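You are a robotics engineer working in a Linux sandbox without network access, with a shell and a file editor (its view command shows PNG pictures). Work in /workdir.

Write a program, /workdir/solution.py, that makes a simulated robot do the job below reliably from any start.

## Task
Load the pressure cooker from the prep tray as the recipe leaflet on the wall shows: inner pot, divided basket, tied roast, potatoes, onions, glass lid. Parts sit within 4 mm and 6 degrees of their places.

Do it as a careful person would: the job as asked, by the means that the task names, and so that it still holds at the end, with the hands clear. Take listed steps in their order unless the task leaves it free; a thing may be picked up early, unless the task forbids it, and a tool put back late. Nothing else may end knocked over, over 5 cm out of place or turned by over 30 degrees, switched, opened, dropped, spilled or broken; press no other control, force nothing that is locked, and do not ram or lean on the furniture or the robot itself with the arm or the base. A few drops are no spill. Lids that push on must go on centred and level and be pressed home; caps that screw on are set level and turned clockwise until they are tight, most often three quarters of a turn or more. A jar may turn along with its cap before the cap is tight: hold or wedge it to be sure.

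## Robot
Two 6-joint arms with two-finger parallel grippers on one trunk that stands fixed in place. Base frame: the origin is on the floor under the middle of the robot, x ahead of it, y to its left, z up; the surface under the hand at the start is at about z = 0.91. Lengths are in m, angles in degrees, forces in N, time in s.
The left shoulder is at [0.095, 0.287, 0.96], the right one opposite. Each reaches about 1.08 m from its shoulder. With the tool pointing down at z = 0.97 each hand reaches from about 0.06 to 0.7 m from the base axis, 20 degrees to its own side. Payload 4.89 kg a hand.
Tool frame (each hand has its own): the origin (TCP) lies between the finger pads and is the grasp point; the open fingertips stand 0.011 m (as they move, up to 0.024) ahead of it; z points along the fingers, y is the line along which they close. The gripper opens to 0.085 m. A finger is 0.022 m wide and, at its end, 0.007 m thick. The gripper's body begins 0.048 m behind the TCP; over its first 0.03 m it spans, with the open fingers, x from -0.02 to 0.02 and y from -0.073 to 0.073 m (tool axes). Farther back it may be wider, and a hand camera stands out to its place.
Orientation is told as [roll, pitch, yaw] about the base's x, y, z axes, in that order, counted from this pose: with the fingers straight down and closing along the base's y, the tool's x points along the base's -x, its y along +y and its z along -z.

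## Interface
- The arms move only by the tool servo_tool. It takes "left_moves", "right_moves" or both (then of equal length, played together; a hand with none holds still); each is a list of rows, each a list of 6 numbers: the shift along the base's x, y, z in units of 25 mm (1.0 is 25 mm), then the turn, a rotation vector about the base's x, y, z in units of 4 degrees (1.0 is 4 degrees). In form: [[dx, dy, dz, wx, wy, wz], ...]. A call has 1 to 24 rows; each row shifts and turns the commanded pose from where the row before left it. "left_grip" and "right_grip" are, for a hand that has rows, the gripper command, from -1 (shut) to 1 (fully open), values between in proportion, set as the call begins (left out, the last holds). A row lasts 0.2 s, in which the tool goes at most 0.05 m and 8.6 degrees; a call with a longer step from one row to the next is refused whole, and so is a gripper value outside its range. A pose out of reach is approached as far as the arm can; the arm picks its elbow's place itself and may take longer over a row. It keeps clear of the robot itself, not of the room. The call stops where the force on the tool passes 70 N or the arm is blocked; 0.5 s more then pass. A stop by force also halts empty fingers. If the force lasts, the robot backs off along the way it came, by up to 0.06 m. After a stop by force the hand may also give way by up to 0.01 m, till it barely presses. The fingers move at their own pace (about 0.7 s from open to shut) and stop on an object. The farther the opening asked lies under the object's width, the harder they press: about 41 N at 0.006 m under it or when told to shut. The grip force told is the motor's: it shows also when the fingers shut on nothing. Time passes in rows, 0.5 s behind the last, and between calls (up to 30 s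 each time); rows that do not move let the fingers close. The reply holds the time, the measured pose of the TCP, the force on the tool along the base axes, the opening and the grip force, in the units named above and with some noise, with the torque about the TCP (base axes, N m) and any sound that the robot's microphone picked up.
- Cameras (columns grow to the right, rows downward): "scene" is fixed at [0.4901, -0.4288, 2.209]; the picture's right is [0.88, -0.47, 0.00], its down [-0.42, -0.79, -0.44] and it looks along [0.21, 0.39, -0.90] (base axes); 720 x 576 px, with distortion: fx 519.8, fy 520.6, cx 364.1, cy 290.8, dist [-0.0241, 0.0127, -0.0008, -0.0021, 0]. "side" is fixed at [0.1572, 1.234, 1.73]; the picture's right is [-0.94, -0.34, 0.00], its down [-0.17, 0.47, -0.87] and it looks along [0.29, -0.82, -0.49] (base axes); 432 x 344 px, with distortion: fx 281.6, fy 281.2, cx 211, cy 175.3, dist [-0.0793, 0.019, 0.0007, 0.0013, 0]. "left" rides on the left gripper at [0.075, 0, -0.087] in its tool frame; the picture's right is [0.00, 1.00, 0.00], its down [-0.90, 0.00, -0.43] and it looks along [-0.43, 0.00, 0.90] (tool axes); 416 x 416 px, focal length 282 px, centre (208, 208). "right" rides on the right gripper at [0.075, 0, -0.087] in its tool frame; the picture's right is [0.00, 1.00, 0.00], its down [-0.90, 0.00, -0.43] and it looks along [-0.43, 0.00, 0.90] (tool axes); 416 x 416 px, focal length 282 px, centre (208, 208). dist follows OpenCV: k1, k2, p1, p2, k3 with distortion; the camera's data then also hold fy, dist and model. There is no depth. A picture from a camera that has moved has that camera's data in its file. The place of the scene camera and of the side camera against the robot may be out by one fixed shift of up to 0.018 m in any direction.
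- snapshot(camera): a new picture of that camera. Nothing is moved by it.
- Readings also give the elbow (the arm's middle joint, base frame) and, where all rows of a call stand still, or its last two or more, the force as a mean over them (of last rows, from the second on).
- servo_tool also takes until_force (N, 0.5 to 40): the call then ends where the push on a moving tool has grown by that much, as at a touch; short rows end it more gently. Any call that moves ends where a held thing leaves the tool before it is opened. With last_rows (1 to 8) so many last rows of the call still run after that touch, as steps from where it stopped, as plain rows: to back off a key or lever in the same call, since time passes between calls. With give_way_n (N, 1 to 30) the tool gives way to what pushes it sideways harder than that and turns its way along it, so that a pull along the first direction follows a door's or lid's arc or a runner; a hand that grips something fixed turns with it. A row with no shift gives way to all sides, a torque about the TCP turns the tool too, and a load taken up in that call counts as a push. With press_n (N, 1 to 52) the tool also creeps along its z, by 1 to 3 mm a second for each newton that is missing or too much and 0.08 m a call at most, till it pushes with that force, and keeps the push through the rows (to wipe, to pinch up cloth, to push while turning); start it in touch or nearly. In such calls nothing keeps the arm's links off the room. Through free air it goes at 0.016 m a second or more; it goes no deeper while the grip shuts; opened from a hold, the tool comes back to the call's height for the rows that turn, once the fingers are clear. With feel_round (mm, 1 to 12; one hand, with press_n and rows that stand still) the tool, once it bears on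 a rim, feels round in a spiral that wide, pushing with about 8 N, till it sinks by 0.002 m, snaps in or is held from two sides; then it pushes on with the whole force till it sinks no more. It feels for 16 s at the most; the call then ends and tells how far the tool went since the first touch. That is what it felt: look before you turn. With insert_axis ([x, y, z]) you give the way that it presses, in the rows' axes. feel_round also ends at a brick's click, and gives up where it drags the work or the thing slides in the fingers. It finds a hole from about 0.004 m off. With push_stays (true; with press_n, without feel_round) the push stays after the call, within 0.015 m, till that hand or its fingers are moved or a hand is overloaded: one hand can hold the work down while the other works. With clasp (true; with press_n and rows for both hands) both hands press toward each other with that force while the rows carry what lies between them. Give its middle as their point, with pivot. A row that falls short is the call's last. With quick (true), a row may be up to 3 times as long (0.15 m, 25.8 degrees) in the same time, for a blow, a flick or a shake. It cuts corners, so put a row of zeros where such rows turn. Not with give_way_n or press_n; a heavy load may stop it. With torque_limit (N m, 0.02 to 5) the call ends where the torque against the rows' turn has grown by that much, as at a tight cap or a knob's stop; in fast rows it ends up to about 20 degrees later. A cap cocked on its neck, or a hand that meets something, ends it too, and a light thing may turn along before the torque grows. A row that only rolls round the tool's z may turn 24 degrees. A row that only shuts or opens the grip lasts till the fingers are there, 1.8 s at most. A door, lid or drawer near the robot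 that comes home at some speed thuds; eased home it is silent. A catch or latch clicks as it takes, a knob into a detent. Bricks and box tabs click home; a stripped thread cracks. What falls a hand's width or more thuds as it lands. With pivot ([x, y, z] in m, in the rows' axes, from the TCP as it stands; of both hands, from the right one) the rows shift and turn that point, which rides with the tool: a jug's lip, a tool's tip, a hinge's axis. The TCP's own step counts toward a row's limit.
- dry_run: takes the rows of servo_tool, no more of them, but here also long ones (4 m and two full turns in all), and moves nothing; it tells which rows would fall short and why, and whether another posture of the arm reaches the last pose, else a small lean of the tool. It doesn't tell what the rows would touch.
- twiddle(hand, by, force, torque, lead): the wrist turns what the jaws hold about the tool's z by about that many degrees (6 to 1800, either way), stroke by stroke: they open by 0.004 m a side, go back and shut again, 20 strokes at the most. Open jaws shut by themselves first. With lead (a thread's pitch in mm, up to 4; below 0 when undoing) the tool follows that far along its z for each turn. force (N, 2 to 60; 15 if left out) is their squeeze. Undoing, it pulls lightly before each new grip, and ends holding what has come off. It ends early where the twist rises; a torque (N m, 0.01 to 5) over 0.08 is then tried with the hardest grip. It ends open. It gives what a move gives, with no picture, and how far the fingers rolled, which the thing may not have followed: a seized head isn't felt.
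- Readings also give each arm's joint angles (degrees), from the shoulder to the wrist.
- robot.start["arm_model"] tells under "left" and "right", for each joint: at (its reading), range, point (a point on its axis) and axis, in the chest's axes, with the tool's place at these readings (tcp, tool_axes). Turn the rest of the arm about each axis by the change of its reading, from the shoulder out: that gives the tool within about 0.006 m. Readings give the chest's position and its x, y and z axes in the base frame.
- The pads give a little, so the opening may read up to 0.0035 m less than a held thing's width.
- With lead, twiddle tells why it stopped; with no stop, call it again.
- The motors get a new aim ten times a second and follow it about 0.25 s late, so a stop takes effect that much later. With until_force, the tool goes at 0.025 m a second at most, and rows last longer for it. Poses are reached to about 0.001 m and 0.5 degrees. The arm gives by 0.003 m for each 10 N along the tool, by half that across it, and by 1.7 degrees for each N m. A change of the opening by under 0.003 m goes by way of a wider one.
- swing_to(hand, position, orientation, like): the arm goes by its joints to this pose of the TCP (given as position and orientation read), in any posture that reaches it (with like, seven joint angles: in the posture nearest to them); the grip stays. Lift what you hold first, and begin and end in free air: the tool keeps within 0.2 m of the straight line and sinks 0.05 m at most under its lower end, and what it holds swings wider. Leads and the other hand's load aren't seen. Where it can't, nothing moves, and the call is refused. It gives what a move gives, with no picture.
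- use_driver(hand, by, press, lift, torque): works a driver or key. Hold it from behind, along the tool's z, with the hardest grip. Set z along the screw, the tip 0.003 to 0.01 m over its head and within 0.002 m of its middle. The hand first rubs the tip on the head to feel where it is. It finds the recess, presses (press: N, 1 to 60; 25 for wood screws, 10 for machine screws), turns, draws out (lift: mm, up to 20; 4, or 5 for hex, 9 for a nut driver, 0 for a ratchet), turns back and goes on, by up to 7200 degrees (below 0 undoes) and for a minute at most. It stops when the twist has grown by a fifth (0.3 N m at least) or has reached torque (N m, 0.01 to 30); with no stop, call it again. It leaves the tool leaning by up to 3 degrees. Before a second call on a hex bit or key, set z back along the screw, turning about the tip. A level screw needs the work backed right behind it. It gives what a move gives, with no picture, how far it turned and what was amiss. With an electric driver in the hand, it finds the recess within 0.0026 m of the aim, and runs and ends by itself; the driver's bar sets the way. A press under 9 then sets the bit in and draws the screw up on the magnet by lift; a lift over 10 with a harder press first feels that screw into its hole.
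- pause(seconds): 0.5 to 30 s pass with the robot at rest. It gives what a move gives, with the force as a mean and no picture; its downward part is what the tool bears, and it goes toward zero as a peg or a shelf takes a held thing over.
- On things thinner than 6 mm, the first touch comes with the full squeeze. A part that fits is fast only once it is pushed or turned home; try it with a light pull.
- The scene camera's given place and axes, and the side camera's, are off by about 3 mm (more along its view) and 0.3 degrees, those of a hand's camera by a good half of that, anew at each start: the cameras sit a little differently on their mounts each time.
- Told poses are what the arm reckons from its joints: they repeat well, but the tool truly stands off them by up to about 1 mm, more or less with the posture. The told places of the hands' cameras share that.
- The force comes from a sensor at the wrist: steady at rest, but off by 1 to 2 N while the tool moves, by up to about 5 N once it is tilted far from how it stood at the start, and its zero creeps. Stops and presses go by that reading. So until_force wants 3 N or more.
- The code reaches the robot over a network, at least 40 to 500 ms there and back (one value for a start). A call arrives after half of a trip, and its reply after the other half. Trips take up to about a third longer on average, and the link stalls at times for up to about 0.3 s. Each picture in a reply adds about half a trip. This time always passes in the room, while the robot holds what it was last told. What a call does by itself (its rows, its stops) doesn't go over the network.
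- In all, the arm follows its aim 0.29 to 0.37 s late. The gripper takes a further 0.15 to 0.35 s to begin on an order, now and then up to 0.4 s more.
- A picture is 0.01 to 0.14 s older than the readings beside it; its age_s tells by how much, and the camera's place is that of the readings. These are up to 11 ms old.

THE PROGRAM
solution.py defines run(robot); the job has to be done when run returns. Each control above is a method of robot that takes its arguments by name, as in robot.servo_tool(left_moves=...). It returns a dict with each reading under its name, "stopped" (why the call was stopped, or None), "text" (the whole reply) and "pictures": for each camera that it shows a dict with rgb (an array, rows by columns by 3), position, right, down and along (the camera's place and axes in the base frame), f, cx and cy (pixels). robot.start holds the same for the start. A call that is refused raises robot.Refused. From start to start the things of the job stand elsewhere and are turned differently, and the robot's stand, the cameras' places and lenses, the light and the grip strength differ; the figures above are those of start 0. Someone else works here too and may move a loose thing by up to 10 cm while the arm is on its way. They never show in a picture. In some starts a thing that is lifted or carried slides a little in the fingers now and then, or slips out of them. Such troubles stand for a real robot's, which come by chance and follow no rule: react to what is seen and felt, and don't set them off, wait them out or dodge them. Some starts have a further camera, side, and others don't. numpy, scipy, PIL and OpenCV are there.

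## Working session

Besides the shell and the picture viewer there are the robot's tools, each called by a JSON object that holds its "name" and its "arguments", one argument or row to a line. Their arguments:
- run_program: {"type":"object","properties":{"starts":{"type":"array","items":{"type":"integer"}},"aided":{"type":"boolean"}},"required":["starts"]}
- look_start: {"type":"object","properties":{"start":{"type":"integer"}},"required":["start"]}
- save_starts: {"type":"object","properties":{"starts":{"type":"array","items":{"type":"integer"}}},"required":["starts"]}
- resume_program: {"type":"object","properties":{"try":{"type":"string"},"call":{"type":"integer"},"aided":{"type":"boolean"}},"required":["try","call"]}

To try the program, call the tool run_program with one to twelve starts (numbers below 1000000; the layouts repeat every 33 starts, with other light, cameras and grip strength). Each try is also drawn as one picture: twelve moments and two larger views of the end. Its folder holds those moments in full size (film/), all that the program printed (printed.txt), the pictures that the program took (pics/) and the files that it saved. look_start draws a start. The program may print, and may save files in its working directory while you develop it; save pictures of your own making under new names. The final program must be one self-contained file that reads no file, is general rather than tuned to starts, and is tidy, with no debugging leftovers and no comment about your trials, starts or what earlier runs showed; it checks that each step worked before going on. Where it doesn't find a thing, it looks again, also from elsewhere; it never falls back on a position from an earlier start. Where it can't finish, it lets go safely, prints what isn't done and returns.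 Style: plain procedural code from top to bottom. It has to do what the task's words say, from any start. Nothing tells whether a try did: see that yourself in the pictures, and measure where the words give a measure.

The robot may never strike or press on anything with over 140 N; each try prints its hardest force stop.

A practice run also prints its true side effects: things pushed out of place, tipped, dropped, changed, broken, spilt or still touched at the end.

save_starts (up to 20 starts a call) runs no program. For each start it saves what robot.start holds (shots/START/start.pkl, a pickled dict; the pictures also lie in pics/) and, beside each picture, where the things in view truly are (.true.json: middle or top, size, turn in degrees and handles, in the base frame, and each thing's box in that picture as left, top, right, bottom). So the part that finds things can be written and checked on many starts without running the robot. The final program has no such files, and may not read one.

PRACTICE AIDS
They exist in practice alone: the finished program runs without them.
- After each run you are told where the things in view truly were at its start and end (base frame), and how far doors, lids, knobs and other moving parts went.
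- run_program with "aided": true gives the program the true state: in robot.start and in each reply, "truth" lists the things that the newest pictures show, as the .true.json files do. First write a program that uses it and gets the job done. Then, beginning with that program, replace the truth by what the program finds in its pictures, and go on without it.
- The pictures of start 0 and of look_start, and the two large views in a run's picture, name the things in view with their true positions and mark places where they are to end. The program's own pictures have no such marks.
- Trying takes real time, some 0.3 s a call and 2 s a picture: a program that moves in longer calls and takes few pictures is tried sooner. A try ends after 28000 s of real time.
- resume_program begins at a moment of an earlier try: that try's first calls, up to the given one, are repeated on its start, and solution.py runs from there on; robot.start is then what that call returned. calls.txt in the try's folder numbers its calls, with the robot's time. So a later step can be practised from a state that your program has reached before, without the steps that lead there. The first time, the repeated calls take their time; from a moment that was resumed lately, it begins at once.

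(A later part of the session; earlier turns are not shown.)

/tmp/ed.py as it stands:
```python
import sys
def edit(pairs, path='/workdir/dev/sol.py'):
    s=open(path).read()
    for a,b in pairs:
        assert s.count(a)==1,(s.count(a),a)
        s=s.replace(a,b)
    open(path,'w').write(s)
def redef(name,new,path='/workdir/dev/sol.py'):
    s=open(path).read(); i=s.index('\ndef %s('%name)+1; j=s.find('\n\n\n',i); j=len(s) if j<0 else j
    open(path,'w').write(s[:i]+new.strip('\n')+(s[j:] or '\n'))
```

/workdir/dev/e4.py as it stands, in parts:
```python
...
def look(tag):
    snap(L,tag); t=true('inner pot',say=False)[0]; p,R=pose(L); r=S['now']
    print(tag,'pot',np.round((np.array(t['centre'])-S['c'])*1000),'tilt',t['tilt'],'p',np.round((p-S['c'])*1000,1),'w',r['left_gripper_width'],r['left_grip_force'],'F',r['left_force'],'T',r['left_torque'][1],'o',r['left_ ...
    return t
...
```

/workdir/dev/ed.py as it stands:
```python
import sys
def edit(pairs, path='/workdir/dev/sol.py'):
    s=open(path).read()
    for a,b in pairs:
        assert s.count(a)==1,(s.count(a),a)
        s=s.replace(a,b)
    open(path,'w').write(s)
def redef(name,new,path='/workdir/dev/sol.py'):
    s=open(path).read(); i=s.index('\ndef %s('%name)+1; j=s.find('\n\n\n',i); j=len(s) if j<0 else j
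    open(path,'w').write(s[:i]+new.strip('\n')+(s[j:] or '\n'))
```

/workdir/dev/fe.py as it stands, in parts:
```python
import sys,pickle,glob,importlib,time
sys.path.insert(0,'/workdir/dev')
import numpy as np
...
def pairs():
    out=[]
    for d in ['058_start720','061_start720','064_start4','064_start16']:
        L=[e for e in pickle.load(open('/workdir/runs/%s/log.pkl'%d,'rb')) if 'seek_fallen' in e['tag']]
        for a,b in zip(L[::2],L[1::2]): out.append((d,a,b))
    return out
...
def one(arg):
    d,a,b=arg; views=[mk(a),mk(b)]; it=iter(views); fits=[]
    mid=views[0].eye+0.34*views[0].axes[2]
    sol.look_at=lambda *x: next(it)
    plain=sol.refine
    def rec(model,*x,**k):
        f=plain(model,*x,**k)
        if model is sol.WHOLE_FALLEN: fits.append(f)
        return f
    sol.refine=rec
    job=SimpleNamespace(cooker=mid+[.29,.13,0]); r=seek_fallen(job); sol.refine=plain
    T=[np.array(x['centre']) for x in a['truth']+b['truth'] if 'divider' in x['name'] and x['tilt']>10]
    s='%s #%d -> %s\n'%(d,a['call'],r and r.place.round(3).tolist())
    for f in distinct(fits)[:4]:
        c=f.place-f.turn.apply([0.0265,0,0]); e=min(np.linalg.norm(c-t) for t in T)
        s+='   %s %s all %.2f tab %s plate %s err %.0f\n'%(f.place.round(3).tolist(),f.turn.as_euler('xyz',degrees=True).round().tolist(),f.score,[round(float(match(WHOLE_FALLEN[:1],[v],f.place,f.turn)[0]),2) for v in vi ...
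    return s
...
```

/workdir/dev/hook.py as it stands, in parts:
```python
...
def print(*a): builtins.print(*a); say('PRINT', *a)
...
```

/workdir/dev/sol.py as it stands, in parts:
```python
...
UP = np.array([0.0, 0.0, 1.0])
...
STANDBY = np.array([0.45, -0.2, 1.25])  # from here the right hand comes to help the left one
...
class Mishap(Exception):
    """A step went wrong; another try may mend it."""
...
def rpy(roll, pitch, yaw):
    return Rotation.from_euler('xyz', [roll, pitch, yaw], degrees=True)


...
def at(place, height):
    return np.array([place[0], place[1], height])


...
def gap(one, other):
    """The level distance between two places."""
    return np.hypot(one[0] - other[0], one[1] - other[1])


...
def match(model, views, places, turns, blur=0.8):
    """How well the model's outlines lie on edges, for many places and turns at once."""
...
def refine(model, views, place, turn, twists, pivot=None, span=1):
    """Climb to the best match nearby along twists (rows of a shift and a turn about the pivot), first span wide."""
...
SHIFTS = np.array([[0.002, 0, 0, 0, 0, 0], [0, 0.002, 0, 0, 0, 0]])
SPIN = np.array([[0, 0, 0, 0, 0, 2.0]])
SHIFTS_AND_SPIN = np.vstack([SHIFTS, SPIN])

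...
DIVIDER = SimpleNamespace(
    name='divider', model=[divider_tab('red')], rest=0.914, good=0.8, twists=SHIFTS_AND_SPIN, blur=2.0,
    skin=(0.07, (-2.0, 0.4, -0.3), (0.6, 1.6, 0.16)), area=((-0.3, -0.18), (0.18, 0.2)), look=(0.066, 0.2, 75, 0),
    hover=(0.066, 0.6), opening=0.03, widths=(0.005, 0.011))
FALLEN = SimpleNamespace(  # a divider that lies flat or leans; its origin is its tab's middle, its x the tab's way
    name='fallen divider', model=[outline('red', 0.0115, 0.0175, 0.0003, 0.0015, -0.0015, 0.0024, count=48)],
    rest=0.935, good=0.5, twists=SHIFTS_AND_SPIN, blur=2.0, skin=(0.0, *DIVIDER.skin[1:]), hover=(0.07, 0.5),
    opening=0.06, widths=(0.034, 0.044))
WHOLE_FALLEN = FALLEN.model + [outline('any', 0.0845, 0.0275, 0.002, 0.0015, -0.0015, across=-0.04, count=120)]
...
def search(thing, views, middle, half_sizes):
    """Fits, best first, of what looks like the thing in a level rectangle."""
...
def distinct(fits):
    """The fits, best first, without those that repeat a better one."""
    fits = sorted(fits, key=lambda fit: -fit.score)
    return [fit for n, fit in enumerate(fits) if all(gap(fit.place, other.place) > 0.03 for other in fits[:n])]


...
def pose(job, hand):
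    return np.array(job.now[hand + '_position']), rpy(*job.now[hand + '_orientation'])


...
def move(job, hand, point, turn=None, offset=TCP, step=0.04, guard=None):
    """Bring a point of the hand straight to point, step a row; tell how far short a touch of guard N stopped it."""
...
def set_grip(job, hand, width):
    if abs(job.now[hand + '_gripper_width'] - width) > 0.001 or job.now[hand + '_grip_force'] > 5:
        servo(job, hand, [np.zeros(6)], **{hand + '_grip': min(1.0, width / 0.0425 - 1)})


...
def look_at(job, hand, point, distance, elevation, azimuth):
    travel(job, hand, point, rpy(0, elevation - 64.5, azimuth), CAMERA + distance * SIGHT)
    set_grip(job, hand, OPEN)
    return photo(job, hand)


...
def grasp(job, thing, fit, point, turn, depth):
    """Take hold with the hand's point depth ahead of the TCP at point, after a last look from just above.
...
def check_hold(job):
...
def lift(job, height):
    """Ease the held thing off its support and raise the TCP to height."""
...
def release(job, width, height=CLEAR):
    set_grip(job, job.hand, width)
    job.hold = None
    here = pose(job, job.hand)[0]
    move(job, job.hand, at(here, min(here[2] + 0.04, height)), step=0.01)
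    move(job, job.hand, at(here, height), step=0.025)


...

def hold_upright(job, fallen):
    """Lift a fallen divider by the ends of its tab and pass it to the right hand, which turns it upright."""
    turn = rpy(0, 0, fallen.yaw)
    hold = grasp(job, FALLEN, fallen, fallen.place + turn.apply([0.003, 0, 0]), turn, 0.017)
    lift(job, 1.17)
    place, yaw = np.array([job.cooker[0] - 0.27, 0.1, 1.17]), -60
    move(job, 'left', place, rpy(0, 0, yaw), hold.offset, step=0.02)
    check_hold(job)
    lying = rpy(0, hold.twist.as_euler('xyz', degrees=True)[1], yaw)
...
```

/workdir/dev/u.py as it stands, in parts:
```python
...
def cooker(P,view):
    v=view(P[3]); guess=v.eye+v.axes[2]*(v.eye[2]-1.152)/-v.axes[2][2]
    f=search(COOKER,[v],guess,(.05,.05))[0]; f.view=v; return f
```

```bash
cd /workdir; python3 - <<'E'
import sys; sys.path.insert(0,'/workdir/dev')
from ed import *
redef('seek_fallen','''
def fit_fallen(views, view, tab):
    """The fit, in all views, of a fallen divider whose tab one view shows at an unknown height and slope."""
    ray = (tab.place - view.eye) / (tab.place - view.eye)[2]
    trials = np.array(list(itertools.product(np.arange(-0.02, 0.055, 0.005), [0], range(-60, 25, 6),
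                                             tab.yaw + np.r_[-9:10:3, 171:190:3])))
    places, turns = tab.place + trials[:, :1] * ray, Rotation.from_euler('xyz', trials[:, 1:], degrees=True)
    best = int(match(WHOLE_FALLEN, views, places, turns, 2.0).argmax())
    tilts = np.c_[np.zeros((2, 3)), turns[best].apply([[2, 0, 0], [0, 4, 0]])]
    fit = refine(WHOLE_FALLEN, views, places[best], turns[best], np.vstack([SHIFTS_AND_SPIN, RISE, tilts]))
    fit.view, fit.tab_score = view, min(match(FALLEN.model, [each], fit.place, fit.turn)[0] for each in views)
    return fit


def seek_fallen(job):
    """The fit of a divider that has fallen on or by the tray, clear of the cooker's keys; None if there is none."""
    for across in (-0.13, -0.24):
        middle = at(job.cooker + [-0.29, across, 0], FALLEN.rest)
        views = [look_at(job, 'left', middle, 0.34, 70, azimuth) for azimuth in (45, -45)]
        fits = [fit_fallen(views, view, tab) for view in views for tab in search(FALLEN, [view], middle, (0.2, 0.25))]
        fits = [fit for fit in fits if fit.score > FALLEN.good and fit.tab_score > 0.42
                and fit.turn.apply(UP)[2] > 0.3 and gap(fit.place, job.cooker) > 0.21]
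        if fits:
            return distinct(fits)[0]
    return None
''')
edit([('''SPIN = np.array([[0, 0, 0, 0, 0, 2.0]])
''','''RISE = np.array([[0, 0, 0.002, 0, 0, 0]])
SPIN = np.array([[0, 0, 0, 0, 0, 2.0]])
'''),("rest=0.935, good=0.5, twists=SHIFTS_AND_SPIN","rest=0.935, good=0.55, twists=SHIFTS_AND_SPIN")])
redef('hold_upright','''
def hand_over(job, place, lying):
    """Let the right hand take the near end of the divider's plate from the left one; give the right hand's pose."""
    tcp, turn = place + lying.apply([-0.037, -0.068, 0]), lying * rpy(90, 0, 15)
    job.helping = True
    move(job, 'right', STANDBY, rpy(0, 0, 0))
    move(job, 'right', tcp + turn.apply(0.07 * UP), turn)
    set_grip(job, 'right', 0.06)
    if move(job, 'right', tcp, step=0.01, guard=6) > 0.005:
        raise Mishap('the right hand runs into the divider')
    set_grip(job, 'right', 0)
    if job.now['right_gripper_width'] < 0.001:
        raise Mishap('the right hand misses the divider')
    release(job, FALLEN.opening, 1.27)
    job.lifted = False
    return tcp, turn


def hold_upright(job, fallen):
    """Lift a fallen divider by the ends of its tab and have the right hand hold it upright; give its fit there."""
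    place, yaw, turn = np.array([job.cooker[0] - 0.27, 0.1, 1.17]), -60, rpy(0, 0, fallen.yaw)
    hold = grasp(job, FALLEN, fallen, fallen.place + turn.apply([0.003, 0, 0]), turn, 0.017)
    lift(job, place[2])
    move(job, 'left', place, rpy(0, 0, yaw), hold.offset, step=0.02)
    check_hold(job)
    lying = rpy(0, hold.twist.as_euler('xyz', degrees=True)[1], yaw)
    tcp, turn = hand_over(job, place, lying)
    twists = lying.apply(SHIFTS_AND_SPIN.reshape(-1, 3)).reshape(-1, 6)
    fit = refine(WHOLE_FALLEN, [look_at(job, 'left', place, 0.27, 70, yaw)], place, lying, twists, span=4)
    righting = rpy(0, -90, yaw) * fit.turn.inv()
    move(job, 'right', place + righting.apply(tcp - fit.place), righting * turn, step=0.02)
    view = look_at(job, 'left', place, *DIVIDER.look[1:3], yaw + 90)
    fit = refine(DIVIDER.model, [view], place - 0.0675 * UP, rpy(0, 0, yaw + 90), SHIFTS_AND_SPIN, span=3)
    if fit.score < DIVIDER.good:
        raise Mishap('the divider is not upright in the right hand')
    fit.view = view
    return fit
''')
E
cd dev; sed -i 's/it=iter(views)/it=itertools.cycle(views)/' fe.py; python3 fe.py 1 2 3 4 5 6 7 | grep -- '->'; awk 'length>120' sol.py; python3 -m pyflakes sol.py 2>/dev/null | head; diff sol_055.py sol.py | grep -c '^[<>]'; grep -n "def let_go" -B32 -A24 sol.py
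```

```text
061_start720 #3 -> [0.464, 0.373, 0.918]
064_start4 #25 -> [0.462, 0.244, 0.982]
064_start4 #89 -> [0.465, 0.109, 0.972]
064_start4 #102 -> [0.465, 0.109, 0.971]
064_start16 #24 -> [0.464, -0.015, 0.915]
064_start16 #35 -> [0.464, -0.015, 0.915]
064_start16 #99 -> [0.464, -0.077, 0.933]
122
644-def release(job, width, height=CLEAR):
645-    set_grip(job, job.hand, width)
646-    job.hold = None
647-    here = pose(job, job.hand)[0]
648-    move(job, job.hand, at(here, min(here[2] + 0.04, height)), step=0.01)
649-    move(job, job.hand, at(here, height), step=0.025)
650-
651-
652-def tip_upright(job):
653-    """Set the dangling pot's lowest edge down where it stood before, and tip the pot upright over that edge."""
654-    hold = job.hold
655-    middle = hold.tcp + hold.turn.apply(hold.offset)
656-    outward = unit(at(middle - hold.tcp, 0))
657-    edge = at(middle + 0.103 * outward, COUNTER)
658-    move(job, 'left', at(edge, height_of(job)), step=0.02)
659-    move(job, 'left', at(edge, 1.23), step=0.02)
660-    lower(job, 'left', at(edge, 1.17), guard=4)
661-    radius = height_of(job) - COUNTER
662-    for angle in np.radians(range(10, 51, 10)):
663-        move(job, 'left', edge + radius * (np.cos(angle) * UP - np.sin(angle) * outward), step=0.01)
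664-
665-
666-def dismiss_helper(job):
667-    """Let the right hand, if it is helping, open, draw back and park."""
668-    if job.helping:
669-        job.helping = False
670-        set_grip(job, 'right', 0.04)
671-        shift(job, 'right', job.turns['right'].apply(0.07 * UP))
672-        move(job, 'right', STANDBY, rpy(0, 0, 0))
673-        park(job, 'right')
674-
675-
676:def let_go(job):
677-    """After a mishap: put back what is still held, open the fingers no more than is needed and raise the hand."""
678-    dismiss_helper(job)
679-    hand, hold, on_support = job.hand, job.hold, not job.lifted
680-    if hold and job.lifted and holding(job):
681-        try:
682-            above = at(hold.tcp, max(height_of(job), hold.tcp[2] + 0.07))
683-            travel(job, hand, above, hold.turn, height=1.37, step=0.025)
684-            if dangling(job):
685-                tip_upright(job)
686-            else:
687-                move(job, hand, hold.tcp + 0.07 * UP, step=0.025)
688-                lower(job, hand, hold.tcp)
689-            on_support, job.lifted = True, not holding(job) or gap(hold.tcp, job.cooker) < 0.1
690-        except Mishap as mishap:
691-            print(f'While putting the {hold.thing.name} back: {mishap}')
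692-    width = job.now[hand + '_gripper_width'] + 0.012 * (job.now[hand + '_grip_force'] > 5)
693-    if hold and (on_support or hold.thing is POT):
694-        width = max(width, hold.thing.opening)
695-    release(job, min(OPEN, width), max(CLEAR, height_of(job)))
696-    job.dropped = job.dropped or bool(hold) and hold.thing is DIVIDER
697-
698-
699-def reachable(job, poses):
700-    """Whether the hand can pass through these poses."""
```

```bash
cd /workdir; cat > solution.py <<'E'
def run(robot):
    r = robot.start
    print(r['left_position'], r['left_force'], r['left_torque'], r['left_gripper_width'])
E
grep -n "" runs/055_start694/calls.txt | sed -n 24,33p | tr '\n' ';'
```

```text
24:24 79.3 s servo_tool;25:25 83.9 s servo_tool;26:26 85.7 s servo_tool;27:27 85.8 s snapshot;28:28 88.0 s servo_tool;29:29 92.1 s servo_tool;30:30 97.7 s servo_tool;31:31 110.2 s servo_tool;32:32 115.4 s servo_tool;33:33 118.9 s servo_tool;
```

{"name": "resume_program", "arguments": {
  "try": "055_start718",
  "call": 30
}}

```text
start 718: the program ran to its end; ended at 95 s after 0 calls; force stops 0; side effects: inner pot is still touched; picture: runs/065_start718/film.png
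truly, at the start (base frame, m): inner pot middle [0.529, 0.461, 0.992], turned -82.0 degrees; roasting basket middle [0.485, 0.177, 0.977], turned -94.0 degrees; basket divider middle [0.513, -0.037, 0.955], turned -90.0 degrees; basket divider middle [0.513, -0.082, 0.955], turned -90.0 degrees; tied roast middle [0.528, -0.138, 0.942], turned -175.0 degrees; red potato middle [0.468, -0.239, 0.935], turned -90.0 degrees; white onion middle [0.548, -0.41, 0.932], turned 25.0 degrees; red potato middle [0.539, -0.495, 0.931], turned 90.0 degrees; white onion middle [0.577, -0.307, 0.936], turned 175.0 degrees; glass lid middle [0.804, 0.406, 0.935], turned -90.0 degrees; minus key middle [0.66, 0.159, 1.068], slid to -0.0 (shut 0.0, open 0.002); plus key middle [0.657, 0.072, 1.068], slid to -0.0 (shut 0.0, open 0.002); rice key middle [0.66, 0.151, 1.022], slid to -0.0 (shut 0.0, open 0.002); meat key middle [0.658, 0.116, 1.022], slid to -0.0 (shut 0.0, open 0.002); steam key middle [0.657, 0.08, 1.022], slid to -0.0 (shut 0.0, open 0.002); sear key middle [0.66, 0.151, 0.993], slid to -0.0 (shut 0.0, open 0.002)
truly, at the end (base frame, m): inner pot middle [0.423, 0.464, 1.16], turned -85.0 degrees; roasting basket middle [0.485, 0.177, 0.977], turned -94.0 degrees; basket divider middle [0.513, -0.037, 0.955], turned -90.0 degrees; basket divider middle [0.513, -0.082, 0.955], turned -90.0 degrees; tied roast middle [0.528, -0.138, 0.942], turned -175.0 degrees; red potato middle [0.468, -0.239, 0.935], turned -90.0 degrees; white onion middle [0.548, -0.41, 0.932], turned 25.0 degrees; red potato middle [0.539, -0.495, 0.931], turned 90.0 degrees; white onion middle [0.577, -0.307, 0.936], turned 175.0 degrees; glass lid middle [0.804, 0.406, 0.935], turned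 -90.0 degrees
truly, parts that move: minus key slides from 0 (shut) to 2 (open) mm: -0 at the start, -0 to -0 on the way, -0 at the end; plus key slides from 0 (shut) to 2 (open) mm: -0 at the start, -0 to -0 on the way, -0 at the end; rice key slides from 0 (shut) to 2 (open) mm: -0 at the start, -0 to -0 on the way, -0 at the end; meat key slides from 0 (shut) to 2 (open) mm: -0 at the start, -0 to -0 on the way, -0 at the end; steam key slides from 0 (shut) to 2 (open) mm: -0 at the start, -0 to -0 on the way, -0 at the end; sear key slides from 0 (shut) to 2 (open) mm: -0 at the start, -0 to -0 on the way, -0 at the end; box front inner flap turns from 0 (shut) to 150 (open) degrees: -0 at the start, -0 to -0 on the way, -0 at the end; box near outer flap turns from 0 (shut) to 150 (open) degrees: 6.4 at the start, 6.4 to 6.4 on the way, 6.4 at the end
[0.4185, 0.46, 1.3149] [0.6, 0.1, -7.9] [-0.05, 0.0, -0.03] 0.0077
```

```bash
cd /workdir; cp dev/sol.py solution.py; cp dev/sol.py dev/sol_066.py; python3 -c "import ast;ast.parse(open('solution.py').read())"
```

```text
(no output)
```

```bash
cd /workdir; cat > solution.py <<'E'
def run(robot):
    r = robot.start
    print(r['left_position'], r['left_force'], r['left_torque'], r['left_gripper_width'])
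E
```

```text
(no output)
```

{"name": "resume_program", "arguments": {
  "try": "055_start694",
  "call": 30
}}

```text
start 694: the program ran to its end; ended at 98 s after 0 calls; force stops 0; side effects: inner pot is still touched; picture: runs/066_start694/film.png
truly, at the start (base frame, m): inner pot middle [0.428, 0.713, 0.992], turned -81.0 degrees; roasting basket middle [0.416, 0.45, 0.977], turned 93.0 degrees; basket divider middle [0.408, 0.224, 0.955], turned -89.0 degrees; basket divider middle [0.409, 0.179, 0.955], turned -89.0 degrees; tied roast middle [0.409, 0.106, 0.942], turned 3.0 degrees; red potato middle [0.365, 0.021, 0.935], turned -89.0 degrees; white onion middle [0.455, 0.022, 0.936], turned -89.0 degrees; red potato middle [0.459, -0.052, 0.935], turned -92.0 degrees; white onion middle [0.455, -0.279, 0.932], turned -137.0 degrees; glass lid middle [0.705, 0.656, 0.935], turned -90.0 degrees; prep tray middle [0.409, 0.194, 0.921], turned -89.0 degrees; rice paddle middle [0.568, -0.063, 0.915], turned -87.0 degrees; plus key middle [0.557, 0.321, 1.068], slid to -0.0 (shut 0.0, open 0.002); minus key middle [0.56, 0.409, 1.068], slid to -0.0 (shut 0.0, open 0.002); steam key middle [0.557, 0.329, 1.022], slid to -0.0 (shut 0.0, open 0.002); meat key middle [0.558, 0.365, 1.022], slid to -0.0 (shut 0.0, open 0.002)
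truly, at the end (base frame, m): inner pot middle [0.425, 0.338, 1.261], turned -93.0 degrees; roasting basket middle [0.416, 0.45, 0.977], turned 93.0 degrees; basket divider middle [0.408, 0.224, 0.955], turned -89.0 degrees; basket divider middle [0.409, 0.179, 0.955], turned -89.0 degrees; tied roast middle [0.409, 0.106, 0.942], turned 3.0 degrees; red potato middle [0.365, 0.021, 0.935], turned -89.0 degrees; white onion middle [0.455, 0.022, 0.936], turned -89.0 degrees; red potato middle [0.459, -0.052, 0.935], turned -92.0 degrees; white onion middle [0.455, -0.279, 0.932], turned -137.0 degrees; glass lid middle [0.705, 0.656, 0.935], turned -90.0 degrees; plus key middle [0.557, 0.321, 1.068], slid to -0.0 (shut 0.0, open 0.002); minus key middle [0.56, 0.409, 1.068], slid to -0.0 (shut 0.0, open 0.002); meat key middle [0.558, 0.365, 1.022], slid to -0.0 (shut 0.0, open 0.002); steam key middle [0.557, 0.329, 1.022], slid to -0.0 (shut 0.0, open 0.002); rice key middle [0.56, 0.401, 1.022], slid to -0.0 (shut 0.0, open 0.002); slow key middle [0.558, 0.365, 0.993], slid to -0.0 (shut 0.0, open 0.002)
truly, parts that move: plus key slides from 0 (shut) to 2 (open) mm: -0 at the start, -0 to -0 on the way, -0 at the end; minus key slides from 0 (shut) to 2 (open) mm: -0 at the start, -0 to -0 on the way, -0 at the end; steam key slides from 0 (shut) to 2 (open) mm: -0 at the start, -0 to -0 on the way, -0 at the end; meat key slides from 0 (shut) to 2 (open) mm: -0 at the start, -0 to -0 on the way, -0 at the end; rice key slides from 0 (shut) to 2 (open) mm: -0 at the start, -0 to -0 on the way, -0 at the end; warm key slides from 0 (shut) to 2 (open) mm: -0 at the start, -0 to -0 on the way, -0 at the end; box near outer flap turns from 0 (shut) to 150 (open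) degrees: 6.4 at the start, 6.4 to 6.4 on the way, 6.4 at the end; box front inner flap turns from 0 (shut) to 150 (open) degrees: -0 at the start, -0 to -0 on the way, -0 at the end
[0.3174, 0.3586, 1.3152] [0.2, 0.3, -7.1] [0.1, 0.87, -0.04] 0.0104
```

```bash
cd /workdir; cp dev/sol.py solution.py
```

```text
(no output)
```

```bash
cd /workdir && cmp dev/sol.py solution.py && wc -l solution.py && python -c "import ast;ast.parse(open('solution.py').read())" && grep -n "open(\|np.save\|imwrite\|truth\|pickle" solution.py | head
```

```text
1283 solution.py
```

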